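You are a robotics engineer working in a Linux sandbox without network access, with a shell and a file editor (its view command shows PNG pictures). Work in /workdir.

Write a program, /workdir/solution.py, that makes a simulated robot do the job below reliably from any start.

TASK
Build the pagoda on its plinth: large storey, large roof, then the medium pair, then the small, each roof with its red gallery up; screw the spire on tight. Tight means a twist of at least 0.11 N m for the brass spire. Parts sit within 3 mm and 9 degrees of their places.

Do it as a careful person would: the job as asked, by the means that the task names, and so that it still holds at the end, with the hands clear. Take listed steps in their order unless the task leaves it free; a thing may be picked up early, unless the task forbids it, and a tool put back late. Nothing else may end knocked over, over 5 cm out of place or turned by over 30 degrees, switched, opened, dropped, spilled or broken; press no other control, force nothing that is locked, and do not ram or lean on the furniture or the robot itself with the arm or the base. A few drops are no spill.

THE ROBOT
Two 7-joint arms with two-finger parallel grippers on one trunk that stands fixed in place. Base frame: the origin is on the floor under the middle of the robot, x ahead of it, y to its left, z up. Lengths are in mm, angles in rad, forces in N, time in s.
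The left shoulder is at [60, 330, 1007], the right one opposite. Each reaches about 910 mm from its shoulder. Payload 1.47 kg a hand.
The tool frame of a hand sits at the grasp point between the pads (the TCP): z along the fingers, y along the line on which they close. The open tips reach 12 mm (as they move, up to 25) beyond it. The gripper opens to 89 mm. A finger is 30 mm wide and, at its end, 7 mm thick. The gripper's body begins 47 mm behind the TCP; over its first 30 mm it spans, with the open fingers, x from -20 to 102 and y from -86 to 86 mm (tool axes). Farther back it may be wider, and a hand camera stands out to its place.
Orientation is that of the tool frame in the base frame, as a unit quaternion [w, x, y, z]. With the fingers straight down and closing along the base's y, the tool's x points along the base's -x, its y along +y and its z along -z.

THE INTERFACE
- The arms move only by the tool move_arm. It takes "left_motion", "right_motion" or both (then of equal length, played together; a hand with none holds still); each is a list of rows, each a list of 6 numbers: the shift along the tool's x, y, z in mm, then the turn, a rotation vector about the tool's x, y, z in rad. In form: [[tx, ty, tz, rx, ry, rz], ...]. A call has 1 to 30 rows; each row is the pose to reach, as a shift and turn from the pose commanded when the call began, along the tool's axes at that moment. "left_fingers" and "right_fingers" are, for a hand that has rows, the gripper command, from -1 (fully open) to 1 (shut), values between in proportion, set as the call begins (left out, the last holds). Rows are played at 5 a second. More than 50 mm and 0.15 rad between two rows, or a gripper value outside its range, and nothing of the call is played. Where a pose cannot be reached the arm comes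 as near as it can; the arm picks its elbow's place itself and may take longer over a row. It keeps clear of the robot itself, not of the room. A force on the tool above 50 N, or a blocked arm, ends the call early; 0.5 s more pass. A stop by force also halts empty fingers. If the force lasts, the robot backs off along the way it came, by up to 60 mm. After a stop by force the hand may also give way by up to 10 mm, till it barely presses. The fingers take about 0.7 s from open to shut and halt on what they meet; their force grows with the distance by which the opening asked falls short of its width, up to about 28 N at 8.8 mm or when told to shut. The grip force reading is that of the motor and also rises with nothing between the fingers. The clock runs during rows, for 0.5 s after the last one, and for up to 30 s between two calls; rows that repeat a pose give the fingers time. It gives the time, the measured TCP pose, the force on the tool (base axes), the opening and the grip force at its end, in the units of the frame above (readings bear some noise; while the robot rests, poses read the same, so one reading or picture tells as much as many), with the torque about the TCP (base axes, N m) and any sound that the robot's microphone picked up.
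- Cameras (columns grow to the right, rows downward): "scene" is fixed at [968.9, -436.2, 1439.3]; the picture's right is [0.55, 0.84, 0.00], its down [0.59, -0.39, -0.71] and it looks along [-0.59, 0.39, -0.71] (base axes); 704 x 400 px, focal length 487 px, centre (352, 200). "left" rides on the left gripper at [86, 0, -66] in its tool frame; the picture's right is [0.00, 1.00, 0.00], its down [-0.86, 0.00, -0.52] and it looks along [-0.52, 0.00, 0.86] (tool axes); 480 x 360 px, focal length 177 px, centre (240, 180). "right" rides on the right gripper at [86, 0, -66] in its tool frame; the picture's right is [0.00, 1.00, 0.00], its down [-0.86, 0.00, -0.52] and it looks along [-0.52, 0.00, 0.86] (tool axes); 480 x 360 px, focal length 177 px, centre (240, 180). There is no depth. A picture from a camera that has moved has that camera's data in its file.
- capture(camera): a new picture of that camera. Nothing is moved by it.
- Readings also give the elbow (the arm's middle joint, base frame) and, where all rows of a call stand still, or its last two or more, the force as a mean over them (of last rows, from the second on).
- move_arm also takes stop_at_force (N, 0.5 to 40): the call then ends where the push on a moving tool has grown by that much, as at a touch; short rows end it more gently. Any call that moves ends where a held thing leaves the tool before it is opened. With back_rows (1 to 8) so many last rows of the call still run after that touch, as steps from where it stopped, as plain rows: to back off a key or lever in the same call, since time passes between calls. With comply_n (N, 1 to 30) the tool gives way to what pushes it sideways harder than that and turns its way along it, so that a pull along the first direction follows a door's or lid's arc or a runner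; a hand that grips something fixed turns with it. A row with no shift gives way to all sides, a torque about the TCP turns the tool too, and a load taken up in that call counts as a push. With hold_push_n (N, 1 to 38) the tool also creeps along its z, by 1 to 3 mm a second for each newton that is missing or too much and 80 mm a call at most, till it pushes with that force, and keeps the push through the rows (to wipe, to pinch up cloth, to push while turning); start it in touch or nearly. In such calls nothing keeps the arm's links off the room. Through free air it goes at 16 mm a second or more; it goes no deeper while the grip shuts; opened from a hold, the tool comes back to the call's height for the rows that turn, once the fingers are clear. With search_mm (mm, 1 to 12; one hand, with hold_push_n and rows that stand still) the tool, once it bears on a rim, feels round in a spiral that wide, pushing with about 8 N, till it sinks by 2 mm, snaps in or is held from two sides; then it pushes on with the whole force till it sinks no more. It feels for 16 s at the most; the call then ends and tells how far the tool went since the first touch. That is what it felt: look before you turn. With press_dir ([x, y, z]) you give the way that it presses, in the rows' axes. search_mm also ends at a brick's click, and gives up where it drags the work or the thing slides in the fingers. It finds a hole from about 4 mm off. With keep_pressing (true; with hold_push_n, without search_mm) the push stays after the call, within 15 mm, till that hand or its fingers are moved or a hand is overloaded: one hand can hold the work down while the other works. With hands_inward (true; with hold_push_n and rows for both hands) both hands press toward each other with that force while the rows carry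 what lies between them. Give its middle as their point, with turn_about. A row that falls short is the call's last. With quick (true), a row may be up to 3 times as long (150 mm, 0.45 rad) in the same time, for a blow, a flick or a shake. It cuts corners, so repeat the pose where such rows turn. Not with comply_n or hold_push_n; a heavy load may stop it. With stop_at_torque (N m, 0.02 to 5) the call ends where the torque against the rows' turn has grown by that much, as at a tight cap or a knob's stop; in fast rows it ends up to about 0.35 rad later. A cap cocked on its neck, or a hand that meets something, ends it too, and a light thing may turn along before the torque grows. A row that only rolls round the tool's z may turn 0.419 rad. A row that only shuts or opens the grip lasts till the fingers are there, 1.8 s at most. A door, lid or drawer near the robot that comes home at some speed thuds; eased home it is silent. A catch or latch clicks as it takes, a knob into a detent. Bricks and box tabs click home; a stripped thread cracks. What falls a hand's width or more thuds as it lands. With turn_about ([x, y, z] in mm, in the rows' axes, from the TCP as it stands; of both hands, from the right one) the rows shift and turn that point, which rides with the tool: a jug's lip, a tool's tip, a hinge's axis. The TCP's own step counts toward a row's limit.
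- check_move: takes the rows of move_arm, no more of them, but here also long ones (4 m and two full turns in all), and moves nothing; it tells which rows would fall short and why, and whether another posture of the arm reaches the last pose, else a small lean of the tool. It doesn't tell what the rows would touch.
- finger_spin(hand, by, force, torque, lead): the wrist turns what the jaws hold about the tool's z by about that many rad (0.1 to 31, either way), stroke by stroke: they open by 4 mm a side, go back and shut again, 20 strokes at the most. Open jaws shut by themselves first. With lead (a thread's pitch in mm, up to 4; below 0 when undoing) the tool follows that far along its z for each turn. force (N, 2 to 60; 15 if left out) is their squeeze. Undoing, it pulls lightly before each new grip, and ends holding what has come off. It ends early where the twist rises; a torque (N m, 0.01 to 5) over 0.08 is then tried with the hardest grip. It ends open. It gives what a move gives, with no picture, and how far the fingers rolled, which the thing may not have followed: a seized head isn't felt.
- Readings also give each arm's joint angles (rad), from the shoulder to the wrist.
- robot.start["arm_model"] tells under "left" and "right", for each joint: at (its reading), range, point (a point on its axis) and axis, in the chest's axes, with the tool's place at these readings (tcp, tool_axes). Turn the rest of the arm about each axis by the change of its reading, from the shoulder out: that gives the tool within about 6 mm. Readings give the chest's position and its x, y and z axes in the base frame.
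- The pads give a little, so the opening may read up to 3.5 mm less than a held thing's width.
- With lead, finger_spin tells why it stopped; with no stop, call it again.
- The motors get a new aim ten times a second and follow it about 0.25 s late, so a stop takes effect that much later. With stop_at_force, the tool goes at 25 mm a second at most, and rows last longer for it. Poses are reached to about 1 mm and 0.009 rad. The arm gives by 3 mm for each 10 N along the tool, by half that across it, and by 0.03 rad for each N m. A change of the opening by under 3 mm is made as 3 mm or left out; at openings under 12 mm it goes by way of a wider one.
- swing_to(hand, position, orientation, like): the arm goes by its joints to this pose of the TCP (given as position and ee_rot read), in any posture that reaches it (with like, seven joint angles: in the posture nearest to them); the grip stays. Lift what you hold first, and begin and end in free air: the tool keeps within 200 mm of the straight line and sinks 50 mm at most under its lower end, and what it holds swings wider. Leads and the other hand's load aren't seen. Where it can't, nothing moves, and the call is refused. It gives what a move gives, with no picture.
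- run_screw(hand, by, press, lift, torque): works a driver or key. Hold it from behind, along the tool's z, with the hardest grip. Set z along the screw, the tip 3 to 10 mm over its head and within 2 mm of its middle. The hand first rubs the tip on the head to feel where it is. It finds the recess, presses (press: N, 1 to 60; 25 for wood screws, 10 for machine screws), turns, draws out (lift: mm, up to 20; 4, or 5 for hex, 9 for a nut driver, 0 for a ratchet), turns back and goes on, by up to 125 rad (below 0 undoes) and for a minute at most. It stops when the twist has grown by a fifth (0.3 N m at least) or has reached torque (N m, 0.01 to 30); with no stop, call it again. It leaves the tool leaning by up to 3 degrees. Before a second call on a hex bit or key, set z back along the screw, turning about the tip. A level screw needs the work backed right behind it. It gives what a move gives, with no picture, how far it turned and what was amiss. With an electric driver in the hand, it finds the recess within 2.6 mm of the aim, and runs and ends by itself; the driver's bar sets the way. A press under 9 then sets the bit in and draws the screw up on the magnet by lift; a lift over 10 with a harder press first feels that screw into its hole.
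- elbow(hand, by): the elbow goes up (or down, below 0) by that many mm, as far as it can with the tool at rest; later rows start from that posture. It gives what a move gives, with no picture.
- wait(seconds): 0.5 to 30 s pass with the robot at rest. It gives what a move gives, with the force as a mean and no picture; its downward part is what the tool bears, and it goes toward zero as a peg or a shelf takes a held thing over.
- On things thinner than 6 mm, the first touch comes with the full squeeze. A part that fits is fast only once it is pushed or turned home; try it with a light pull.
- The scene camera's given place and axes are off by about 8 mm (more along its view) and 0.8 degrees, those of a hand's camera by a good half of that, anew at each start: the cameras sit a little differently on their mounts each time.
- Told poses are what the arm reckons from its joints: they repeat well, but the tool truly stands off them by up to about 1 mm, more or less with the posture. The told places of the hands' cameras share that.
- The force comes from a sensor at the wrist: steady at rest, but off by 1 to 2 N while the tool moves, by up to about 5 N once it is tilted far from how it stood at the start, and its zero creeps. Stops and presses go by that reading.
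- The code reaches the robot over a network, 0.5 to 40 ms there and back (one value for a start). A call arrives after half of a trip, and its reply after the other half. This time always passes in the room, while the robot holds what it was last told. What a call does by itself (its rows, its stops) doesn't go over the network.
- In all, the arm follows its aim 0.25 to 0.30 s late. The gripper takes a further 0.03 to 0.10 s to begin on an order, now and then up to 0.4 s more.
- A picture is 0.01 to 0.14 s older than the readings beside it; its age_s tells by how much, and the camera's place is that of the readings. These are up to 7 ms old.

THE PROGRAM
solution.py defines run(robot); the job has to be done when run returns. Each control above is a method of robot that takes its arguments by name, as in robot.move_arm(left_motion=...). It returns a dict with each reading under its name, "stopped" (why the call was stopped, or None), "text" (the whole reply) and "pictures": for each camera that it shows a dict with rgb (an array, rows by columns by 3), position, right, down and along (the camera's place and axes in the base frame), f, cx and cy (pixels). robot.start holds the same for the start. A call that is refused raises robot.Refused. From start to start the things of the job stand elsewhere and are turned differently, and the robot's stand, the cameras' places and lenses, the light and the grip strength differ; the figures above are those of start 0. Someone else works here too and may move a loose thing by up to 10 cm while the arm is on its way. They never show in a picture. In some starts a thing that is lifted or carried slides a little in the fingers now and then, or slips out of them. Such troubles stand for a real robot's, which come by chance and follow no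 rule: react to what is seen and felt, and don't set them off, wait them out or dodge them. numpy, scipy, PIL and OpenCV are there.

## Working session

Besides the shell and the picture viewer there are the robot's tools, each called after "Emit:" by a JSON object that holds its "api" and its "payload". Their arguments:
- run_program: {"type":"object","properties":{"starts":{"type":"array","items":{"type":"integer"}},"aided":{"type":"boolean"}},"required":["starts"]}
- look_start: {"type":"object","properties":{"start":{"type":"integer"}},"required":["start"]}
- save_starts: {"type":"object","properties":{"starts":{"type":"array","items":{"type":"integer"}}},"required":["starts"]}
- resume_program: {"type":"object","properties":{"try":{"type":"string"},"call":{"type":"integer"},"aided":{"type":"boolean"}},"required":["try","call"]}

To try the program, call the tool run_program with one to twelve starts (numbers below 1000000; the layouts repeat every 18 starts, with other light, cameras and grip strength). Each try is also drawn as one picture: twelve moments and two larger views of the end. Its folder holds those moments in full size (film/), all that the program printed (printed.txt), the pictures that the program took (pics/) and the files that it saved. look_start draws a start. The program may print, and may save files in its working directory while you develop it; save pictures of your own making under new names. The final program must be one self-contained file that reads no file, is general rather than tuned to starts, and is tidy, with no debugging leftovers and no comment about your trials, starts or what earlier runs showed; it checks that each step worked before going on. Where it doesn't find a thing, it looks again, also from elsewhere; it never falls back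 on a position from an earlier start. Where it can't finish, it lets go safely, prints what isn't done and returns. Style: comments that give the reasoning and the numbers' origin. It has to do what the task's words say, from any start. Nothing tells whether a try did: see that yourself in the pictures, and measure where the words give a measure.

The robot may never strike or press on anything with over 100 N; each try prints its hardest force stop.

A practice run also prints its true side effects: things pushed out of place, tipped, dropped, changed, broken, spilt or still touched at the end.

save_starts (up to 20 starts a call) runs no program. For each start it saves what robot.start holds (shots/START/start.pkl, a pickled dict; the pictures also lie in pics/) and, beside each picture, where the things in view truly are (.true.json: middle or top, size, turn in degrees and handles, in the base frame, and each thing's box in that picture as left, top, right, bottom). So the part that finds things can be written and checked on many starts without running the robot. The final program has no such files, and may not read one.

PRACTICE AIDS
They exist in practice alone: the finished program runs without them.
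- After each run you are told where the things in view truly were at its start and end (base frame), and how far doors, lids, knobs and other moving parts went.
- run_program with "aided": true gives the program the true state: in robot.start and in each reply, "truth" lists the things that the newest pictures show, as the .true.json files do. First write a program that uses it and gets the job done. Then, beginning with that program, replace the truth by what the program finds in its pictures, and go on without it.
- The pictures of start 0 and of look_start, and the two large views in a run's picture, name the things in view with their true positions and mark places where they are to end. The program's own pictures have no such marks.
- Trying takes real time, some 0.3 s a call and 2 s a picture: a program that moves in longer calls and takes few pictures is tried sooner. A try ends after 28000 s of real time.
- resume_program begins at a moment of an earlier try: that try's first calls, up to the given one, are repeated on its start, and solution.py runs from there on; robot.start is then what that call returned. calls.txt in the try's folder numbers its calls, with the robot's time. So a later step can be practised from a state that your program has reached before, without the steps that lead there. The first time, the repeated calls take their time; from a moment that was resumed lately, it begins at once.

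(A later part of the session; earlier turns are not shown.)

```bash
cd /workdir && cat src/f_bench.py src/g_stack.py
```

```text
# ---- Keeping track of the table

# Doubts: three shifts and three turns.
MOUNT_DOUBT = (5, 5, 5, 0.01, 0.01, 0.01)  # a camera is told to 8 mm and 0.8 degrees in all
ON_TABLE = (4, 4, 0.7, 0.004, 0.004, 0.1)  # the table fixes a thing's height and lean
PROPPED = (2, 2, 2, 0.04, 0.04, 0.04)  # a fallen one may lie on something else
SEEN, WELL_SEEN = 0.33, 0.42  # a true fit scores 0.45 to 0.8


class Bench:
    """What is known of the things on the table, and the looking that keeps it true."""

    def __init__(self, robot):
        readings = dict(robot.start)
        self.robot = robot
        self.arms = [Arm(robot, side, readings) for side in ("left", "right")]
        self.mounts = {name: Estimate(np.eye(4), MOUNT_DOUBT)
                       for name in ("scene", "left", "right")}
        self.calibrated = set()
        self.pagoda, *self.loose = make_things()
        self.spire = self.loose[-1]
        self.tiers = [(10, POST_TOP), (88, 22)]  # widths and tops of the pagoda's bulk
        self.planner = Planner(self.arms)
        self.corner, self.surveys = None, []
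        self.blocked = []  # grips on the way to which a finger has met something

    @property
    def region(self):
        """The part of the table that the arms can reach, with 30 mm to spare at its edges."""
        return np.array([self.corner - 30, self.corner + (400, 900)])

    @property
    def things(self):
        return [thing for thing in (self.pagoda, *self.loose) if thing.pose is not None]

    def look(self, arm=None):
        name = arm.side if arm else "scene"
        return View(self.robot.capture(camera=name)["pictures"][name], self.mounts[name], arm)

    def measure(self, views, thing, doubt=ON_TABLE, least=1):
        """Refine a thing's pose; False unless so many views agree on it near where it was."""
        if thing.pose is None:
            return False
        if not thing.holder:
            thing.settle()
        thing.set(thing.pose, doubt)
        sightings = [sight(view, thing, self.things) for view in views]
        note(self, sightings)  #DBG
        if min(one.quality for one in sightings) < SEEN: log('  poor', thing.name, [round(one.quality, 2) for one in sightings])  #DBG
        sightings = [one for one in sightings if one.quality > SEEN]
        if len(sightings) < least:
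            return False
        adjust([(one, thing) for one in sightings])
        report(self, thing, sightings)  #DBG
        return sum(one.miss(thing.pose) < 1 for one in sightings) >= least

    def check_on_post(self, views, part, least=1):
        """Find out whether so many views show the part on top of what is built so far."""
        before, rise = part.pose, 2 * (part is self.spire)  # its thread takes it down by 4 mm
        seat = self.pagoda.pose @ frame((self.pagoda.height + rise) * Z)
        part.set(seat, (1, 1, 1 + rise, 0.005, 0.005, 0.02))
        sightings = [sight(view, part, self.things) for view in views]
        note(self, sightings)  #DBG
        log('  on post?', part.name, *['%.2f/%.1f %s %s' % (one.quality, one.showing, (one.pose - seat)[:3, 3].round(), 'Y' if one.lies_at(seat) else 'n') for one in sightings])  #DBG
        part.on_post = least <= sum(one.quality > WELL_SEEN and one.lies_at(seat)
                                    for one in sightings)
        part.pose = seat if part.on_post else before
        return part.on_post

    def add_to_pagoda(self, part):
        pagoda = self.pagoda
        self.loose.remove(part)
        pagoda.shape.add(part.shape, pagoda.height)
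        self.tiers += [(part.width, pagoda.height + 4), (part.grip, pagoda.height + part.height)]
        pagoda.paint, pagoda.height = part.paint, pagoda.height + part.height

    def mark_obstacles(self, but=None):
        self.planner.room = furniture(self.corner)
        self.planner.loose = [part.bounds for part in self.loose
                              if part is not but and part.pose is not None]
        if self.pagoda.pose is not None:
            self.planner.pagoda = [(self.pagoda.pose, (width / 2, width / 2, top))
                                   for width, top in self.tiers]
        if self.spire.on_post:
            self.planner.pagoda.append(self.spire.bounds)

    def free_spots(self, part):
        """Three places of bare table, as near as can be to a handy one before the plinth."""
        view, grid = self.look(), table_grid(self.region, 0)
        size = (part.width + 30) // 3
        room = cv2.blur(view.values(view.wood, grid), (size, size), borderType=cv2.BORDER_CONSTANT)
        places = grid[room > 0.8][:, :2]
        for thing in self.things:
            if thing is not part:  # 0.7 of a square's width reaches its corners
                places = places[norm(places - thing.middle[:2])
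                                > 0.7 * (part.width + thing.width) + 35]
        handy, spots = (self.pagoda.middle[0] - 120, self.pagoda.middle[1] / 2), []
        while len(places) and len(spots) < 3:
            spots.append(places[norm(places - handy).argmin()].tolist())
            places = places[norm(places - spots[-1]) > 70]
        log('  spots', spots)  #DBG
        return spots

    def plan(self, part, ways, opening, **options):
        """Bring an arm to the start of the best of the part's ways."""
        self.mark_obstacles(but=part)
        choices = list(ways(part, self))
        for grip in self.blocked:  # leave out those whose fingers would go to the same places
            choices = [(grasp, cost, route) for grasp, cost, route in choices
                       if norm((route[2] - grip)[:3, 3]) > 30
                       or abs(route[2][:3, 1] @ grip[:3, 1]) < math.cos(15 * DEG)]
        if not choices:
            raise NoWay(f"the {part.name} lies so that it can't be gripped")
        grasps, costs, routes = zip(*choices)
        arm, choice = self.planner.begin(routes, costs, opening, **options)
        return arm, grasps[choice], routes[choice]

    def overlook(self, centre, arm=None):
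        """Three pictures from above, shifted, turned and tilted, and one from the scene camera."""
        height = TABLE_Z + POST_TOP + 85 + 60 * self.spire.on_post  # well over post and spire
        routes, costs = [], []
        offsets = (0, 0), (-90, 0), (-190, 0), (-60, 120), (-60, -120), (-140, 210), (-140, -210)
        for heading, (x, y) in itertools.product(range(0, 360, 45), offsets):
            above = frame([centre[0] + x, centre[1] + y, height], heading * DEG * Z)
            routes.append([above @ frame([0, -40, 0]) @ tool(-55 * DEG, 0),
                           above @ frame([-50, 0, 0]) @ tool(0, 25 * DEG),
                           above @ frame([0, 40, 0]) @ tool(55 * DEG, 0)])
            costs.append((math.hypot(x, y) / 140) ** 2)
        self.mark_obstacles()
        if arm:
            _, choice = self.planner.take(self.planner.options(arm, routes, costs, FULL_OPENING))
        else:
            arm, choice = self.planner.begin(routes, costs, FULL_OPENING)
        views = []
        for pose in routes[choice]:
            arm.go(pose, opening=FULL_OPENING, rest=1)
            views.append(self.look(arm))
        return views + [self.look()]

    def calibrate(self, arm):
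        """Find how the cameras truly sit: only then do turned views agree on the things."""
        views = self.overlook(self.pagoda.middle, arm)
        things = self.things
        for thing in things:
            thing.settle()
            thing.set(thing.pose, (10, 10, 0.5, 0.002, 0.002, 0.1))
        pairs = [(sight(view, thing, things, (8, 8, 4, 0.01, 0.01, 0.08)), thing)
                 for view in views for thing in things]
        note(self, [s for s, _ in pairs])  #DBG
        pairs = [(one, thing) for one, thing in pairs
                 if one.quality > WELL_SEEN and one.showing > 0.5]
        mounts = self.mounts[arm.side], self.mounts["scene"]
        doubts = [mount.covariance for mount in mounts]
        for _ in range(2):  # the second time without things that were misread or moved
            for mount, doubt in zip(mounts, doubts):
                mount.covariance = doubt
            adjust(pairs, mounts)
            log('  calib', len(pairs), 'mount', between(np.eye(4), mounts[0].pose) * [1, 1, 1, 1e3, 1e3, 1e3], np.sqrt(np.diag(mounts[0].covariance))[:3], 'res', np.percentile([0] + [one.miss(thing.pose) for one, thing in pairs], [50, 90, 100]))  #DBG
            pairs = [(one, thing) for one, thing in pairs if one.miss(thing.pose) < 0.7]
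        if np.diag(mounts[0].covariance).max() > 1.5 ** 2:
            raise Trouble(f"the {arm.side} camera could not be calibrated")
        self.calibrated.add(arm)
        self.surveys += views
        self.corner = find_corner(self.surveys)
        log('corner', self.corner)  #DBG

    def find(self, views, things):
        """Look for the things all over the table; returns those that were found."""
        screens = [] if self.pagoda in things else [self.pagoda]
        fits = [fit for view, thing in itertools.product(views, things)
                for fit in candidates(view, thing, self.region, screens)]
        found = assign(fits, things, least=0.3 ** 2 * (len(views) + 0.5))
        note(self, list(found.values()))  #DBG
        for thing, fit in found.items():
            thing.set(thing.levelled(fit.pose), ON_TABLE)
        log('  find', *['%s %s%s' % (t.name, np.sort(assign.table[i])[::-1][:2], (t.middle[:2].round(), round(t.pose[2, 2], 1)) if t in found else 'MISSING') for i, t in enumerate(things)])  #DBG
        return [thing for thing in things
                if (self.find_fallen(views, thing, fits) if thing.tumbled else thing in found)]

    def find_fallen(self, views, part, fits):
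        """Try the part's eight best fits that are not of other things; True if views agree."""
        taken = np.array([thing.middle for thing in self.things if thing is not part])
        fits = [fit for fit in fits if fit.thing is part and norm(taken - fit.middle).min() > 30]
        if not fits:
            return False
        before = part.pose
        part.pose = locate(views, sorted(fits, key=lambda fit: -fit.quality)[:8], self.things)
        seen = self.measure(views, part, PROPPED, least=3)
        log('  fallen', seen, part.middle.round(), np.degrees(np.arccos(part.pose[2, :3])).round(), np.sort([r[0] for r in locate.results])[::-1])  #DBG
        part.settle()
        if not seen:
            part.pose = before
        return seen

    def take_stock(self):
        """Look at everything anew, from one place after another, till the next part is found."""
        part, standing = self.loose[0], False
        spots = [thing.middle for thing in (self.pagoda, part) if thing.pose is not None]
        for spot in spots + [self.corner + (170, y) for y in (220, 470, 70, 720)]:
            try:
                views = self.overlook(spot)
            except NoWay:
                continue
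            if not standing:
                standing = self.measure(views, self.pagoda, least=2)
            if not standing and self.find(views, [self.pagoda]):
                standing = True
                self.measure(views, self.pagoda)
            if standing and (self.check_on_post(views, part, least=3)
                             or part in self.find(views, self.loose)):
                return
        part.tumbled = True
        raise Trouble(f"the {(part if standing else self.pagoda).name} is not to be found")

    def first_look(self):
        """Find the table and the things before anything moves."""
        self.surveys = [self.look(arm) for arm in self.arms] + [self.look()]
        align(self.surveys[2], self.surveys[:2])
        self.corner = find_corner(self.surveys)
        log('corner', self.corner)  #DBG
        self.find(self.surveys, [self.pagoda, *self.loose])
        self.mark_obstacles()

    def survey(self):
        """Make sure of the things, and calibrate both hands' cameras while the parts lie apart."""
        planner = self.planner
        planner.edge_away(self.arms[1])
        for arm in self.arms:
            if arm not in self.calibrated:
                planner.park(planner.other(arm))
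                planner.active = arm
                if len(self.things) <= len(self.loose):
                    self.take_stock()
                self.calibrate(arm)


# ---- Stacking

IN_HAND = (3, 1, 3, 0.003, 0.08, 0.003)  # the pads leave a part free to slide and to pivot
UNPIVOTED = (3, 1, 3, 0.003, 0.003, 0.003)  # it has only slid
AS_GRIPPED = (0.7, 0.5, 0.7, 0.003, 0.003, 0.003)  # it is off by the arm's own error alone


class Errand:
    """One attempt at doing something with a part, by the best of some ways."""

    def __init__(self, bench, part, ways, opening, **options):
        self.bench, self.part, self.pagoda, self.opening = bench, part, bench.pagoda, opening
        self.arm, self.grasp, route = bench.plan(part, ways, opening, **options)
        self.entry, *self.route = route  # then: above the part, at it, and onward
        self.origin = self.route[1] @ np.linalg.inv(self.grasp)

    def approach(self):
        """Come down to the part, looking twice on the way, as it may be moved meanwhile."""
        arm, part = self.arm, self.part
        arm.way_out, goal = [self.route[0], self.entry], self.route[1]
        unturned = np.linalg.inv(self.origin) @ part.pose  # the route may use a like side of it
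        for height in (100, 32):  # at 32 the finger tips still clear the part
            arm.go(raised(goal, height), opening=self.opening, rest=1)
            if not self.bench.measure([self.bench.look(arm)], part):
                raise Lost(part)
            part.settle()
            self.origin = part.pose @ np.linalg.inv(unturned)
            goal = self.origin @ self.grasp
            change = between(self.route[1], goal)
            if norm(change[:3]) > 12 or norm(change[3:]) > 0.2:  # the route no longer holds
                raise Lost(part)
        arm.way_out.insert(0, raised(goal, 32))
        try:
            arm.go(raised(goal, 28), goal, step=5, stop_at_force=5)
        except Trouble:
            self.bench.blocked.append(goal)
            raise


class Flip(Errand):
    """Tips a roof that has landed upside down back onto its eaves."""

    def __init__(self, bench, roof):
        super().__init__(bench, roof, ways_to_flip, FULL_OPENING)

    def run(self):
        self.approach()
        correction = self.origin @ self.grasp @ np.linalg.inv(self.route[1])
        self.arm.move(*(correction @ self.route[2:-1]), step=5, stop_at_force=6)
        self.arm.way_out = [shifted(self.arm.pose, (self.route[-1] - self.arm.pose)[2, 3] * Z)]
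        self.arm.withdraw()
        self.bench.take_stock()


class Transport(Errand):
    """Picks a part up and carries it; deliver says what becomes of it."""

    def __init__(self, bench, part, ways, **options):
        widest = part.span(np.eye(4))
        if widest > FULL_OPENING:
            raise NoWay(f"the {part.name} is too wide to be gripped as it lies")
        super().__init__(bench, part, ways, min(widest + SPARE, FULL_OPENING), **options)

    def run(self):
        self.approach()
        self.grip()
        try:
            self.arm.go(shifted(self.arm.pose, 20 * Z), step=8)
            self.arm.go(*self.route[2:7])
            inject(self)  #DBG
            self.deliver()
        except Trouble:
            if self.part.holder:
                self.give_up()
            raise

    def grip(self):
        arm, part = self.arm, self.part
        arm.set_fingers(0)
        log('  grip', arm.opening, arm.read('grip_force'))  #DBG
        # The parts' widths differ by 2.7 mm or more; leaning pads stop early, on its edges.
        if abs(arm.opening - part.span(self.grasp)) > 1.8 + 25 * abs(arm.pose[2, 1]):
            self.release()
            raise Lost(part)
        off = between(self.origin @ self.grasp, arm.pose)
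        off *= (1, 0, 1, 0, 1, 0)  # the pads centre the part and square it
        part.holder, part.pose = arm, np.linalg.inv(self.grasp @ frame(off[:3], off[3:]))

    def check_hold(self, view):
        """Measure how the part sits in the fingers."""
        part, gripped = self.part, self.part.pose

        def fits(doubt):
            part.pose = gripped
            return self.bench.measure([view], part, doubt)

        if part is self.bench.spire:  # slim and glinting, it shows too little for a free fit
            seen = fits(AS_GRIPPED) or fits(UNPIVOTED)
        else:
            seen = fits(IN_HAND)
            if seen and norm(between(gripped, part.pose)[3:]) < 1.2 * DEG:  # a picture's error
                fits(UNPIVOTED)
        if not seen:
            part.pose = gripped
            raise Trouble(f"the {part.name} sits askew in the fingers")
        slid = between(np.linalg.inv(self.grasp), part.pose)
        if norm(slid[:3]) > 2 or norm(slid[3:]) > 0.03: log('  SLID', part.name, slid * [1, 1, 1, 57, 57, 57])  #DBG
        if norm(slid[:3]) > 12 or norm(slid[3:]) > 15 * DEG:  # most of the pads' hold is gone
            raise Trouble(f"the {part.name} has slid in the fingers")

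    def release(self):
        arm, part = self.arm, self.part
        if part.holder:
            part.holder, part.pose = None, arm.pose @ part.pose
        arm.set_fingers(self.opening)

    def set_down(self, place):
        """Lower the part by feel, as it may hang lower than is known, and let it go."""
        arm, part = self.arm, self.part
        down = place @ np.linalg.inv(part.pose)
        arm.move(shifted(down, 40 * Z), step=20)
        arm.move(shifted(down, -3 * Z), step=3, stop_at_force=3)
        self.release()
        part.pose = part.levelled(part.pose)
        arm.way_out = [shifted(arm.pose, 40 * Z), shifted(down, CARRY * Z)]

    def give_up(self):
        """Take the part back to where it came from, unless it has fallen or is on the post."""
        arm, part = self.arm, self.part
        *aside, height = (arm.pose @ part.pose - self.pagoda.pose)[:3, 3]
        log('  give up', arm.opening, round(norm(aside)), round(height))  #DBG
        arm.way_out = [shifted(arm.pose, (CARRY - height) * Z)]
        if arm.opening > 3 and (norm(aside) > 10 or height > POST_TOP):
            # Go back from the leg of the route that the hand is nearest to.
            places = np.array(self.route[2:8])[:, :3, 3]
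            away = norm(places - arm.pose[:3, 3])
            leg = np.argmin(away[:-1] + away[1:] - norm(np.diff(places, axis=0)))
            arm.move(*self.route[2 + leg:1:-1], step=20)
            self.set_down(self.origin)
        self.release()
        part.pose, part.tumbled = part.levelled(part.pose), True


class Relay(Transport):
    """Moves a part to a handier place, for when no arm can take it straight to the post."""

    def __init__(self, bench, part):
        spots = bench.free_spots(part)
        super().__init__(bench, part, lambda *scene: ways_to_spots(*scene, spots))

    def deliver(self):
        self.set_down(self.route[-1] @ np.linalg.inv(self.grasp))
        self.arm.withdraw()


class Delivery(Transport):
    """Puts a part on the post."""

    def __init__(self, bench, part):
        super().__init__(bench, part, ways_to_post, pagoda_from=10)
        self.foot = self.pagoda.levelled(self.route[-1] @ np.linalg.inv(self.grasp))

    def holding_at(self, height, offset=np.eye(4)):
        """The tool's pose that holds the part on the post's axis, this high over the table."""
        return self.foot @ offset @ frame(height * Z) @ np.linalg.inv(self.part.pose)

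    def deliver(self):
        arm, part, bench = self.arm, self.part, self.bench
        for _ in range(3):  # a part that misses the post may have slid, so each try aims anew
            self.aim()
            arm.go(self.holding_at(CARRY), self.holding_at(POST_TOP + 5), step=15)
            arm.go(self.holding_at(POST_TOP + 4), rest=1)  # a short move ends more exactly
            if self.perch() if part is bench.spire else self.thread():
                break
            arm.go(self.holding_at(CARRY), step=5, stop_at_force=4)
        else:
            raise Trouble(f"the {part.name} does not go onto the post")
        arm.way_out = [self.holding_at(CARRY)]
        if part is bench.spire:  # draw the fingers off it first
            away = arm.pose @ frame(-70 * Z)
            arm.way_out = [away, shifted(away, 30 * Z)]
        self.release()
        arm.withdraw()
        if not bench.check_on_post([bench.look(arm), bench.look()], part):
            part.tumbled = True
            raise Lost(part)

    def aim(self):
        """Measure the held part and the pagoda with the same camera, so that its errors cancel."""
        arm, bench, part, pagoda = self.arm, self.bench, self.part, self.pagoda
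        views = []
        for pose in viewpoints(part, self.foot, self.grasp):
            arm.go(pose @ np.linalg.inv(part.pose), rest=1)
            views.append(bench.look(arm))
        self.check_hold(views[1])
        facing = turn(between(pagoda.levelled(pagoda.pose), self.foot)[3:])
        if not bench.measure(views, pagoda, least=2):
            raise Lost(pagoda)
        # The post is plumb, and what is measured best is the place of its top.
        self.foot = pagoda.levelled(pagoda.pose @ facing)
        self.foot[:3, 3] = apply(pagoda.pose, POST_TOP * Z) - POST_TOP * Z

    def lower(self, height, step, force, offset):
        """Lower the part till it meets this force; returns the height at which it ends."""
        arm, part = self.arm, self.part
        arm.move(self.holding_at(height, offset), step=step, stop_at_force=force)
        log('   lower', height, '->', round((arm.pose @ part.pose - self.foot)[2, 3], 1), arm.read('contact_force'))  #DBG
        if abs(arm.opening - part.grip) > 3:
            raise Lost(part)
        return (arm.pose @ part.pose - self.foot)[2, 3]

    def thread(self):
        """Slowly over stud and taper (they end at 162), briskly down, slowly onto the seat."""
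        seat = self.pagoda.height
        # The hole has 2 degrees of play, and the aim errs most along the line of sight.
        for twist, ahead, force in ((0, 0, 4), (2, -0.8, 6), (-2, 0.8, 6), (-2, -1.2, 6),
                                    (2, 1.2, 6), (0, 0, 9)):
            offset = frame(ahead * X, twist * DEG * Z)
            height = self.lower(157, 1.5, force, offset)
            if height < 159:
                break
            if height > POST_TOP - 4:  # it stands on the stud: the hole was missed
                return False
            self.arm.go(shifted(self.arm.pose, 3 * Z))
        else:
            return False
        for force in (4, 7):
            if height > seat + 8:
                height = self.lower(seat + 5, 5, force, offset)
        return height < seat + 10 and self.lower(seat - 3, 1, 4, offset) < seat + 2

    def perch(self):
        """Set the spire on the stud: unless it has missed, it sinks 5 mm, down to the thread."""
        for aside in ((0, 0), (1.5, 0), (-1.5, 0), (0, 1.5), (0, -1.5)):
            moved = frame([*aside, 0])
            if any(aside):
                self.arm.go(shifted(self.arm.pose, 4 * Z), self.holding_at(POST_TOP + 3, moved))
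            if self.lower(POST_TOP - 8, 0.7, 3, moved) < POST_TOP - 2.5:
                return True
        return False
```

```bash
cd /workdir && cat src/h_screw.py src/i_job.py src/z_dbg.py
```

```text
# ---- Screwing

FLAT_ANGLE = 36 * DEG  # the cup has ten flats
STROKE = 90 * DEG
LOOSE_GRIP = 42  # 8 mm clear of the cup on either side

# The side push that is put up with (N), and the twists that count as seated and as tight (N m).
# The free thread takes under 0.03, 0.11 is asked for, and a reading is good to 0.02.
Limits = collections.namedtuple("Limits", "push seated tight")
STEADIED = Limits(1.2, 0.18, 0.2)  # the spire beds in at 0.13; a weak grip slips at 0.25
UNSTEADIED = Limits(0.4, 0.05, 0.15)  # on its own the plinth tips at 1.4 N and slides at 0.2 N m


def ways_to_spire(spire, bench):
    """In from the side, since high over a far plinth is out of reach; then the strokes."""
    pagoda = bench.pagoda
    grasp = from_above(spire.grip, 10.5)  # 6.5 mm up the cup, while that stands 4 mm high
    for foot, side in itertools.product(quarter_turns(pagoda.levelled(pagoda.pose), 16), (-1, 1)):
        low = shifted(foot, pagoda.height * Z) @ grasp
        beside = low @ frame([side * 70, 0, -2])
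        yield grasp, 0, [shifted(beside, 20 * Z), beside, low,
                         low @ turn(-1.15 * STROKE * Z), low, low @ turn(1.3 * STROKE * Z)]


def routes_to_eaves(pagoda):
    """A level hand, its camera down, passes under the turning one to the top roof's eaves."""
    holds = [foot @ frame([-15, 0, pagoda.height - 25]) @ tool(0, 90 * DEG)
             for foot in quarter_turns(pagoda.levelled(pagoda.pose))]
    # Few of the wrist's postures suit these, so each route is offered many times.
    return [[hold @ frame([-30, 0, -110]), hold @ frame(-60 * Z), hold] for hold in holds] * 12


class Screwing:
    """Turns the spire down and tight, while the other hand steadies the pagoda if it can."""

    def __init__(self, bench):
        self.bench, self.spire, self.pagoda = bench, bench.spire, bench.pagoda
        planner, routes = bench.planner, routes_to_eaves(bench.pagoda)
        bench.mark_obstacles(but=self.spire)
        planner.retire(planner.active)
        # Each arm is charged what it costs its partner to hold on; the tightest of ways costs 6.
        holds = [planner.options(planner.other(arm), routes, 0, FULL_OPENING, 1)
                 for arm in bench.arms]
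        handicaps = [(hold[0][0] if hold else 8) + RANDOM.uniform(0, 3 * planner.variety)
                     for hold in holds]
        planner.active = bench.arms[np.argmin(handicaps)]
        self.arm, _, self.route = bench.plan(self.spire, ways_to_spire, LOOSE_GRIP,
                                             pagoda_from=1, handicaps=handicaps)
        self.helper = planner.other(self.arm)
        self.limits, self.zero = UNSTEADIED, None

    def run(self):
        self.reach_in()
        try:
            self.steady()
            self.turn_down()
        finally:
            self.arm.set_fingers(LOOSE_GRIP)
            if self.helper.way_out:
                self.helper.set_fingers(FULL_OPENING)
            self.bench.planner.retire(self.helper)
        self.arm.withdraw()
        self.check_spire()

    def check_spire(self):
        bench = self.bench
        views = [bench.look(self.arm), bench.look()]
        if not (bench.measure(views[:1], self.pagoda) and bench.check_on_post(views, self.spire)):
            raise Lost(self.spire)

    def reach_in(self):
        arm = self.arm
        arm.go(self.route[0], opening=LOOSE_GRIP, rest=1)
        self.check_spire()
        moved = (apply(self.pagoda.pose, POST_TOP * Z) - self.route[2][:3, 3]) * (1, 1, 0)
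        start, beside, low = (shifted(pose, moved) for pose in self.route[:3])
        arm.way_out = [beside, start]
        arm.go(beside, low, step=5, stop_at_force=4)
        arm.way_out = [low, beside, start]

    def steady(self):
        """Take hold of the top roof, and by it of the square post."""
        helper, planner, routes = self.helper, self.bench.planner, routes_to_eaves(self.pagoda)
        try:
            _, choice = planner.take(planner.options(helper, routes, 0, FULL_OPENING, 1))
        except NoWay:
            if planner.variety < 2:  # do without only once other routes have been tried
                raise
            log('  STEADY False')  #DBG
            return
        start, before, hold = routes[choice]
        helper.way_out = [before, start]
        helper.go(before, opening=FULL_OPENING, rest=1)
        helper.go(hold, step=5, stop_at_force=4)
        helper.set_fingers(0)
        log('  STEADY', helper.opening, helper.read('contact_force'))  #DBG
        if abs(helper.opening - 68) > 4:  # the small roof's width
            raise Lost(self.pagoda)
        self.limits = STEADIED

    def turn_down(self):
        self.grip()  # the pads feel only the push across them; the first stroke does the other way
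        self.arm.set_fingers(LOOSE_GRIP)
        self.roll_back()
        twist = 0
        for _ in range(26):  # the thread has four turns and a half, or 18 strokes
            if twist >= self.limits.seated or self.stroke():
                twist = self.tighten()
                if twist >= self.limits.tight:
                    print(f"The spire has taken a twist of {twist:.2f} N m.")
                    return
        raise Trouble("the spire does not get tight")

    @property
    def rolled(self):
        """How far the hand has rolled from where the strokes begin."""
        return between(self.route[2], self.arm.pose)[5] + STROKE

    def roll_back(self):
        """Go back by whole flats, so that the pads meet the cup as before, and look."""
        self.arm.roll(-FLAT_ANGLE * round(self.rolled / FLAT_ANGLE - 0.2), 0.4)
        if Spy.T: self.bench.look(self.arm); log('   TRUE', *[Spy.T[k]['yaw'] for k in ('pagoda plinth', 'brass spire') if k in Spy.T])  #DBG
        self.plinth_turn()

    def plinth_turn(self):
        """How far a plinth that isn't steadied has turned along since the last look."""
        if self.limits is STEADIED:
            return 0
        before = self.pagoda.pose
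        if not self.bench.measure([self.bench.look(self.arm)], self.pagoda):
            raise Lost(self.pagoda)
        return -between(before, self.pagoda.pose)[5]

    @property
    def load(self):
        return self.arm.load - self.zero

    def ease(self, angle):
        """Roll a little and yield to the side push: 0.15 mm a newton is the arm's own give."""
        self.arm.roll(angle, angle, shift=np.r_[0.2 * self.load[:2], 0])
        self.seq.append(self.load[[0, 1, 3]])  #DBG

    def grip(self):
        arm = self.arm
        arm.call("wait", seconds=0.5)
        self.zero = arm.load
        arm.set_fingers(0)
        if abs(arm.opening - self.spire.grip) > 1.8:
            raise Lost(self.spire)
        self.seq = [self.load[[0, 1, 3]]]  #DBG
        for _ in range(8):
            if norm(self.load[:2]) > self.limits.push and self.load[3] < self.limits.seated:
                self.ease(0.025)  # without a roll the arm ignores shifts of under 1 mm
        log('    grip', arm.opening, *self.seq)  #DBG

    def stroke(self):
        """A quarter turn, so that grips take turns at centring both ways; True at the seat."""
        arm, limit = self.arm, self.limits.seated
        self.grip()
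        seated = self.load[3] >= limit or arm.roll(
            STROKE, 0.1, shift=0.25 * Z, stop_at_torque=limit)  # the pitch is 1 mm
        log('  stroke', round(self.rolled, 2), self.load, bool(seated))  #DBG
        arm.set_fingers(LOOSE_GRIP)
        if self.rolled > 1.3 * STROKE and not seated:
            self.roll_back()
        return seated

    def tighten(self):
        """Turn on in small steps; returns the twist that two readings at rest have reached.

        A stop by torque won't do here: the hand runs on and then comes back, undoing it.
        """
        self.roll_back()
        self.grip()
        twists = [0]
        for count in range(1, 31):
            self.ease(0.04)
            twists.append(self.load[3])
            twist = sorted(twists)[-2]
            if twist >= self.limits.tight or count % 6 == 0 and self.plinth_turn() > 5 * DEG:
                break
            if count >= 10 and twist < UNSTEADIED.seated:  # a false alarm: it still runs freely
                break
        log('  tighten', self.arm.opening, np.array(twists), '\n   push', np.array([norm(s[:2]) for s in self.seq]), 'fz', self.load[2])  #DBG
        self.arm.set_fingers(LOOSE_GRIP)
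        return twist


# ---- The job

ATTEMPTS = 6  # at each step


def attempt(errand, bench, part):
    """Run an errand; if there is no room for it, move the part first."""
    try:
        planned = errand(bench, part)
    except NoWay:
        log('RELAY')  #DBG
        Relay(bench, part).run()
        planned = errand(bench, part)
    planned.run()


def fit(bench, part):
    if part.pose is None:
        raise Lost(part)
    if part.kind == "roof" and part.overturned:
        log('FLIP')  #DBG
        attempt(Flip, bench, part)
        if part.overturned:
            raise Trouble(f"the {part.name} lies upside down")
    if not part.on_post:
        attempt(Delivery, bench, part)
    if part is bench.spire:
        save(bench)  #DBG
        Screwing(bench).run()
    bench.add_to_pagoda(part)


def let_go(bench):
    """Open the working hand, which by now carries nothing, and take it out into free air."""
    arm = bench.planner.active
    arm.set_fingers(max(arm.opening, LOOSE_GRIP))
    arm.withdraw()


def persist(bench, step, *arguments):
    """Do a step; after a mishap get clear, look again and try anew. Returns what went wrong."""
    for mishaps in range(ATTEMPTS):
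        try:
            if mishaps:
                bench.planner.variety = mishaps
                let_go(bench)
                bench.take_stock()
            step(*arguments)
            bench.planner.variety = 0
            return None
        except Trouble as trouble:
            log('TROUBLE', trouble)  #DBG
            last = trouble
    return last


def run(robot):
    bench = Bench(robot)
    load(bench)  #DBG
    bench.first_look()
    trouble = persist(bench, bench.survey)
    for part in list(bench.loose):
        if not trouble:
            log(part.name); save(bench)  #DBG
            trouble = persist(bench, fit, bench, part)
    if trouble:
        print(f"Not done, as {trouble}. Still to be fitted:",
              ", ".join(part.name for part in bench.loose))
        with contextlib.suppress(Trouble):
            let_go(bench)
    else:
        bench.planner.retire(bench.planner.active)
        print("The pagoda is built and its spire is tight.")


import pickle, time, base64, traceback
np.set_printoptions(precision=2, suppress=True, linewidth=250)
LOG, NOTES, STATES, SWINGS = [], [], {}, []
RESUME = None
INJECT = {}
def inject(e):
    q = INJECT.get(e.part.name)
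    if not q or isinstance(e, Relay): return
    mode, arm, p = q.pop(0), e.arm, e.part; log('INJECT', mode)
    if mode == 'tip':
        lean = math.asin(-(e.grasp[:3, :3].T @ Z)[0]); ang = (100 if p.kind == 'roof' else 85) * DEG
        pose = arm.pose @ turn(np.sign(lean + 1e-3) * ang * Y)
        arm.move(pose); low = apply(arm.pose @ p.pose, p.shape.edges[:, :3])[:, 2].min()
        arm.move(shifted(arm.pose, (TABLE_Z + 25 - low) * Z), step=15, stop_at_force=8)
        arm.set_fingers(88); arm.move(pose)
    elif mode == 'mid':
        arm.move(shifted(arm.pose, -100 * Z) @ turn(0.3 * Y)); arm.set_fingers(88)
    else:
        arm.move(arm.pose @ turn(0.3 * Y)); arm.set_fingers(88)
    arm.set_fingers(0)
    raise Trouble('injected ' + mode)
def log(*a):
    line = ' '.join(str(v) for v in a)
    LOG.append('%3d %4.0f ' % (Spy.calls, Spy.t) + line)
    if any(k in line for k in ('TROUBLE', 'RELAY', 'refused', 'FLIP', 'STEADY False', 'ASTRAY')): print(LOG[-1][:110])
class Spy:
    calls, t, T, born, J = 0, 0, {}, time.time(), {}
    def __init__(s, r):
        s.r, s.start, s.Refused, s.pics = r, dict(r.start), r.Refused, []
        Spy.T.update({t['name']: t for t in r.start.get('truth') or []})
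    def __getattr__(s, n):
        def f(**kw):
            if Spy.calls > 1000 or time.time() - Spy.born > 6000: raise RuntimeError('DBG cap')
            if n == 'swing_to':
                was = Spy.J.get(kw['hand'] + '_joint angles', s.start[kw['hand'] + '_joint angles']); oth = 'left' if kw['hand'] == 'right' else 'right'
                SWINGS.append([kw['hand'], was, kw['like'], None, Spy.J.get(oth + '_joint angles', s.start[oth + '_joint angles'])])
            o = getattr(s.r, n)(**kw); Spy.J.update({k: v for k, v in o.items() if 'joint' in k})
            if n == 'swing_to':
                SWINGS[-1][3] = got = o[kw['hand'] + '_joint angles']
                if np.abs(np.subtract(got, kw['like'])).max() > 0.3: log('ASTRAY', np.array(kw['like']), np.array(got))
            Spy.calls += 1; Spy.t = o.get('t', Spy.t)
            Spy.T.update({t['name']: t for t in o.get('truth') or []})
            if n != 'capture':
                x = [l for l in o['text'].split('\n') if l and not l.startswith(('left_', 'right_', 't:', 'chest', 'left joints', 'right joints')) and 'mean' not in l and 'as much as was asked' not in l]
                if x: log('     >', n, ' | '.join(x)[:260])
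            return o
        return f
_run, _survey = run, Bench.survey
def run(robot):
    spy = Spy(robot)
    if RESUME:
        states = pickle.loads(base64.b64decode(RESUME)); o = robot.wait(seconds=0.5)
        Spy.state = min(states, key=lambda s: np.abs(np.r_[s['joints'][0], s['joints'][1]] - np.r_[o['left_joint angles'], o['right_joint angles']]).sum())
        spy.start.update(o); spy.start['arm_model'] = Spy.state['model']; Spy.calls = Spy.state['call'] + 1
    try: _run(spy)
    except Exception: log('CRASH', traceback.format_exc()); print(traceback.format_exc()[-600:])
    open('log.txt', 'w').write('\n'.join(LOG) + '\n')
    pickle.dump(SWINGS, open('swings.pkl', 'wb')); pickle.dump(NOTES, open('notes.pkl', 'wb')); pickle.dump(STATES, open('states.pkl', 'wb')); print('calls', Spy.calls, 't', Spy.t, 'cpu', round(time.process_time()), 'real', round(time.time() - Spy.born))
def save(b):
    L = lambda a: None if a is None else np.array(a).tolist()
    STATES[Spy.calls] = dict(call=Spy.calls, model=b.robot.start['arm_model'], joints=[L(a.joints) for a in b.arms], mounts={k: L(m.pose) for k, m in b.mounts.items()}, calibrated=[a.side for a in b.calibrated], active=b.planner.active.side, corner=L(b.corner), things={t.name: (L(t.pose), t.on_post, t.tumbled) for t in (b.pagoda, *b.loose)})
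    log('  state', Spy.calls)
def load(b):
    if not RESUME: return
    s = Spy.state; corner = np.array(s['corner'])
    b.corner = corner
    for k, m in s['mounts'].items(): b.mounts[k].pose = np.array(m)
    b.calibrated = {a for a in b.arms if a.side in s['calibrated']}; b.planner.active = next(a for a in b.arms if a.side == s['active'])
    for t in (b.pagoda, *b.loose):
        if t.name in s['things']:
            p, t.on_post, t.tumbled = s['things'][t.name]; t.set(None if p is None else np.array(p), ON_TABLE)
        else: b.add_to_pagoda(t)
    b.survey = b.first_look = lambda: None
def note(job, sightings):
    for g in sightings:
        v = g.view
        if not hasattr(v, 'rec'):
            v.rec = dict(rgb=v.rgb.astype(np.uint8), f=v.f, centre=v.centre, told=v.told, hand=v.hand, cover=v.cover, cam=[k for k, m in job.mounts.items() if m is v.mount][0])
    NOTES.append([dict(view=g.view.rec, mount=g.view.mount.pose, name=g.thing.name, held=bool(g.thing.holder), pose=g.pose, prior=g.pose if g.thing.pose is None else g.thing.pose, quality=g.quality, showing=g.showing, call=Spy.calls, height=job.pagoda.height, truth=dict(Spy.T), others=[(t.name, t.pose, bool(t.holder)) for t in job.things]) for g in sightings])
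def report(job, thing, sightings):
    name = {'plinth': 'pagoda plinth', 'spire': 'brass spire'}.get(thing.name) or thing.name.replace(' ', ' pagoda ')
    pose = sightings[-1].view.hand @ thing.pose if thing.holder else thing.pose
    c = apply(pose, (92.5 if thing is job.pagoda else thing.height / 2) * Z); t = Spy.T.get(name); sp = Spy.T.get('brass spire')
    p = NOTES[-1][0]['prior']
    log('  saw', thing.name, np.array([s.quality for s in sightings]), 'res', np.array([s.miss(thing.pose) for s in sightings]), 'moved', (thing.pose - p)[:3, 3].round(1), (Rotation.from_matrix(thing.pose[:3, :3] @ p[:3, :3].T).as_rotvec() / DEG).round(1), *(('err', (c - t['centre']).round(1)) if t else ()), *(('TRUE yaw', t['yaw'], 'spire', sp['yaw'], sp['centre']) if t and sp and job.spire.on_post else ()))
```

```bash
cd /workdir && cat src/c1_shapes.py
```

```text
# ---- The things. Sizes in mm, measured in close pictures and between the fingers.

RED, TILE, STONE, BRASS, WINDOW, WOOD = range(6)
HOLE = 10.3  # the post is 10 square
BEVEL = 0.4  # rounded edges make a block look this much narrower


def spaced(length, pitch, least=1):
    """Shares from 0 to 1 that divide a length evenly, ends left out."""
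    count = max(least, round(length / pitch))
    return (np.arange(count)[:, None] + 0.5) / count


class Shape:
    """What a thing looks like: painted spots, points on its edges, and solids that hide."""

    def __init__(self):
        self.solids = []  # planes of convex bodies: normal, offset
        self.spots = np.zeros((0, 7))  # place, normal times area, paint
        self.edges = np.zeros((0, 13))  # place, tangent, both faces' normals, outline only

    def edge(self, a, b, normal, other, outline=False):
        length = norm(b - a)
        rest = np.r_[(b - a) / length, normal, other, outline]
        places = a + spaced(length, 3) * (b - a)  # 3 mm is about two pixels from above
        self.edges = np.r_[self.edges, np.c_[places, np.tile(rest, (len(places), 1))]]

    def face(self, corners, normal, paint, pitch):
        a, b, c, d = corners
        for up in spaced(norm(c + d - a - b) / 2, pitch):
            left, right = a + up * (d - a), b + up * (c - b)
            places = left + spaced(norm(right - left), pitch) * (right - left)
            rest = np.r_[normal * pitch * norm(right - left) / len(places), paint]
            self.spots = np.r_[self.spots, np.c_[places, np.tile(rest, (len(places), 1))]]

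    def outline(self, corners, normal, paint=None):
        """A figure drawn on a face, and the paint inside it."""
        for a, b in zip(corners, np.roll(corners, -1, 0)):
            self.edge(a, b, normal, normal)
        places = self.spots[:, :3]
        inside = ((places > corners.min(0) - 0.1) & (places < corners.max(0) + 0.1)).all(1)
        if paint is not None:
            self.spots[inside, 6] = paint

    def block(self, low, high, paint, sides=4, rims=(0, 1)):
        """An upright frustum between two (width, height); with many sides it is round."""
        rings = polygon(*low, sides), polygon(*high, sides)
        normals = np.cross(np.roll(rings[0], -1, 0) - rings[0], rings[1] - rings[0])
        normals /= norm(normals)[:, None]
        self.solids.append(np.r_[np.c_[normals, (normals * rings[0]).sum(1)],
                                 [[0, 0, -1, -low[1]], [0, 0, 1, high[1]]]])
        pitch = 3 + low[0] / 20
        for k, normal in enumerate(normals):
            (a, b), (d, c) = (ring[[k, (k + 1) % sides]] for ring in rings)
            self.edge(a, d, normal, normals[k - 1], sides > 4)
            if 0 in rims:
                self.edge(a, b, normal, -Z)
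            if 1 in rims:
                self.edge(d, c, normal, Z)
            if paint != WOOD:
                self.face((a, b, c, d), normal, paint, pitch)
                self.face((a, b, a * Z, a * Z), -Z, paint, pitch)
                self.face((d, c, d * Z, d * Z), Z, paint, pitch)

    def add(self, other, height):
        """Put another shape on top, and forget what is then buried."""
        self.solids += [np.c_[planes[:, :3], planes[:, 3] + height * planes[:, 2]]
                        for planes in other.solids]
        self.spots = np.r_[self.spots, other.spots + height * np.eye(7)[2]]
        self.edges = np.r_[self.edges, other.edges + height * np.eye(13)[2]]
        outside = self.spots[:, :3] + 0.5 * self.spots[:, 3:6] / norm(self.spots[:, 3:6])[:, None]
        self.spots = self.spots[~hidden(outside, outside, self.solids)]
        self.edges = self.edges[~hidden(self.edges[:, :3], self.edges[:, :3], self.solids)]
        return self


def polygon(width, height, sides):
    """Corners of a level, regular polygon that is this wide across its flats."""
    angles = (np.arange(sides) - 0.5) * 2 * math.pi / sides
    radius = width / 2 / math.cos(math.pi / sides)
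    return np.c_[radius * np.cos(angles), radius * np.sin(angles), np.full(sides, height)]


def box(low, high):
    """The planes of a solid between two opposite corners."""
    return np.c_[np.r_[np.eye(3), -np.eye(3)], np.r_[high, np.negative(low)]]


def hidden(points, eye, solids, grow=-0.2):
    """Which points have a solid between them and the eye?"""
    result = np.zeros(len(points), bool)
    for planes in solids:
        height = points @ planes[:, :3].T - planes[:, 3] - grow
        slope = (eye - points) @ planes[:, :3].T + 1e-9
        crossing = -height / slope
        enter = np.where(slope < 0, crossing, 0).max(1, initial=0)
        result |= enter < np.where(slope > 0, crossing, 1).min(1, initial=1)
    return result


def storey_shape(width, height, windows, window, pane):
    """A red block; on each side windows at these places, with frame and pane of these sizes."""
    shape = Shape()
    shape.block((width - BEVEL, BEVEL), (width - BEVEL, height), RED)
    shape.outline(polygon(HOLE, height, 4), Z)
    shape.outline(polygon(HOLE, 0, 4), -Z)
    for side in (turn(k * 90 * DEG * Z) for k in range(4)):
        for middle, size in itertools.product(windows, (window, pane)):
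            corners = polygon(1, 0, 4)[:, [2, 0, 1]] * (0, *size)
            corners += ((width - BEVEL) / 2, middle, height / 2)
            shape.outline(apply(side, corners), side[:3, 0], WINDOW)
    return shape


def roof_shape(width, gallery):
    """Eaves, tiled slopes and the red gallery."""
    shape = Shape()
    shape.block((width, 0), (width, 3), TILE)
    shape.block((width, 3), (gallery - 2, 12.2), TILE, rims=())
    shape.block((gallery - BEVEL, 12.2), (gallery - BEVEL / 2, 23), RED)
    shape.outline(polygon(HOLE, 23, 4), Z)
    shape.outline(polygon(HOLE, 0, 4), -Z)
    return Shape().add(shape, 0)


def plinth_shape():
    """Two stone steps, the square post with its taper, and the threaded stud."""
    shape = Shape()
    shape.block((87.6, 0), (87.6, 12), STONE)
    shape.block((69.3, 12), (69.3, 22), STONE)
    shape.block((10, 22), (10, 162), WOOD, rims=())
    shape.block((10, 162), (6.6, 172), WOOD, rims=(1,))
    shape.block((6, 172), (6, 183), BRASS, 16, rims=())
    shape.block((6, 183), (3.5, POST_TOP), BRASS, 16, rims=(1,))
    return Shape().add(shape, 0)


def spire_shape():
    """The cup with its threaded hole, then dome, rings and bud."""
    shape = Shape()
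    shape.block((25.2, 0), (25.2, 14), BRASS, 20)
    shape.outline(polygon(6.6, 0, 12), -Z)
    for low, high in (((23, 14), (15, 21)), ((15, 21), (5, 24)), ((14.5, 26), (9, 55)),
                      ((4, 61), (7.5, 65)), ((7.5, 65), (2, 71))):
        shape.block(low, high, BRASS, 12, rims=())
    return Shape().add(shape, 0)


class Estimate:
    """A pose and its uncertainty: shift and turn along the axes that it is given in."""

    def __init__(self, pose, doubt):
        self.set(pose, doubt)

    def set(self, pose, doubt):
        self.pose, self.covariance = pose, np.diag(np.square(doubt))


class Thing(Estimate):
    """A part. Its pose is in the base frame or, while it is held, in the holder's tool frame."""

    def __init__(self, name, shape, width, height, grip, paint, rests):
        super().__init__(None, np.ones(6))
        self.name, self.kind, self.shape, self.paint = name, name.split()[-1], shape, paint
        self.width, self.height = width, height
        self.grip = grip  # its width where the fingers take it
        self.holder = None
        self.on_post = False
        self.tumbled = False  # it may have fallen, and lie in any way
        # The ways it can lie on the table: tipped about its y, its bulk over the origin.
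        self.rests = []
        bulk = np.average(shape.spots[:, :3], 0, norm(shape.spots[:, 3:6]))
        for tipped in (turn(angle * DEG * Y) @ frame(-bulk) for angle in rests):
            lowest = apply(tipped, shape.edges[:, :3])[:, 2].min()
            self.rests.append(shifted(tipped, (TABLE_Z - lowest) * Z))

    def rest_near(self, pose):
        return min(self.rests, key=lambda rest: abs(rest[2, 2] - pose[2, 2]))

    def levelled(self, pose):
        """The pose, put exactly into the nearest of the ways in which the thing rests."""
        rest = self.rest_near(pose)
        twist = pose[:3, :3] @ rest[:3, :3].T
        level = turn(math.atan2(twist[1, 0], twist[0, 0]) * Z) @ rest
        level[:2, 3] = pose[:2, 3]
        return level

    def settle(self):
        """Level the pose, unless it is clearly propped up: pictures tell 1 mm and 2 degrees."""
        if self.kind == "spire" and self.pose[2, 2] < 0.7:  # it is round: let its y lie level
            self.pose = self.pose @ turn(math.atan2(-self.pose[2, 1], -self.pose[2, 0]) * Z)
        level = self.levelled(self.pose)
        off = between(level, self.pose)
        if norm(off[:3]) < 4 and norm(off[3:]) < 6 * DEG:
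            self.pose = level

    def span(self, grasp):
        """How wide it is between the pads of a tool at this pose in its frame."""
        if abs(grasp[2, 1]) > 0.7:
            return self.height
        return self.width if self.overturned else self.grip

    @property
    def overturned(self):
        """Whether it is a storey on its side or a roof on its gallery."""
        up = self.pose[2, 2]
        return {"storey": abs(up) < 0.7, "roof": up < 0}.get(self.kind, False)

    @property
    def middle(self):
        return apply(self.pose, self.height / 2 * Z)

    @property
    def bounds(self):
        return (self.pose @ frame(self.height / 2 * Z),
                np.array([self.width, self.width, self.height]) / 2)


def make_things():
    """The plinth, the six parts in their order, and the spire."""
    def storey(size, width, height, *windows):
        return Thing(size + " storey", storey_shape(width, height, *windows),
                     width, height, width, RED, (0, 90))

    def roof(size, width, gallery):
        leaning = 180 - math.atan2(21, (width - gallery) / 2) / DEG  # on its gallery and an eave
        return Thing(size + " roof", roof_shape(width, gallery),
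                     width, 23, gallery, RED, (0, 180, leaning))

    return [Thing("plinth", plinth_shape(), 88, 22, 0, STONE, (0,)),
            storey("large", 52, 32, (-15.6, 0, 15.6), (10.5, 21.3), (6.8, 12)),
            roof("large", 92, 48),
            storey("medium", 44, 28, (-9.9, 9.9), (15.5, 18.8), (8.7, 10.5)),
            roof("medium", 80, 40),
            storey("small", 36, 25, (0,), (28.7, 16.4), (14.3, 9.4)),
            roof("small", 68, 28),
            Thing("spire", spire_shape(), 26, 70, 25.3, BRASS, (99, 0))]  # it lies with its bud down
```

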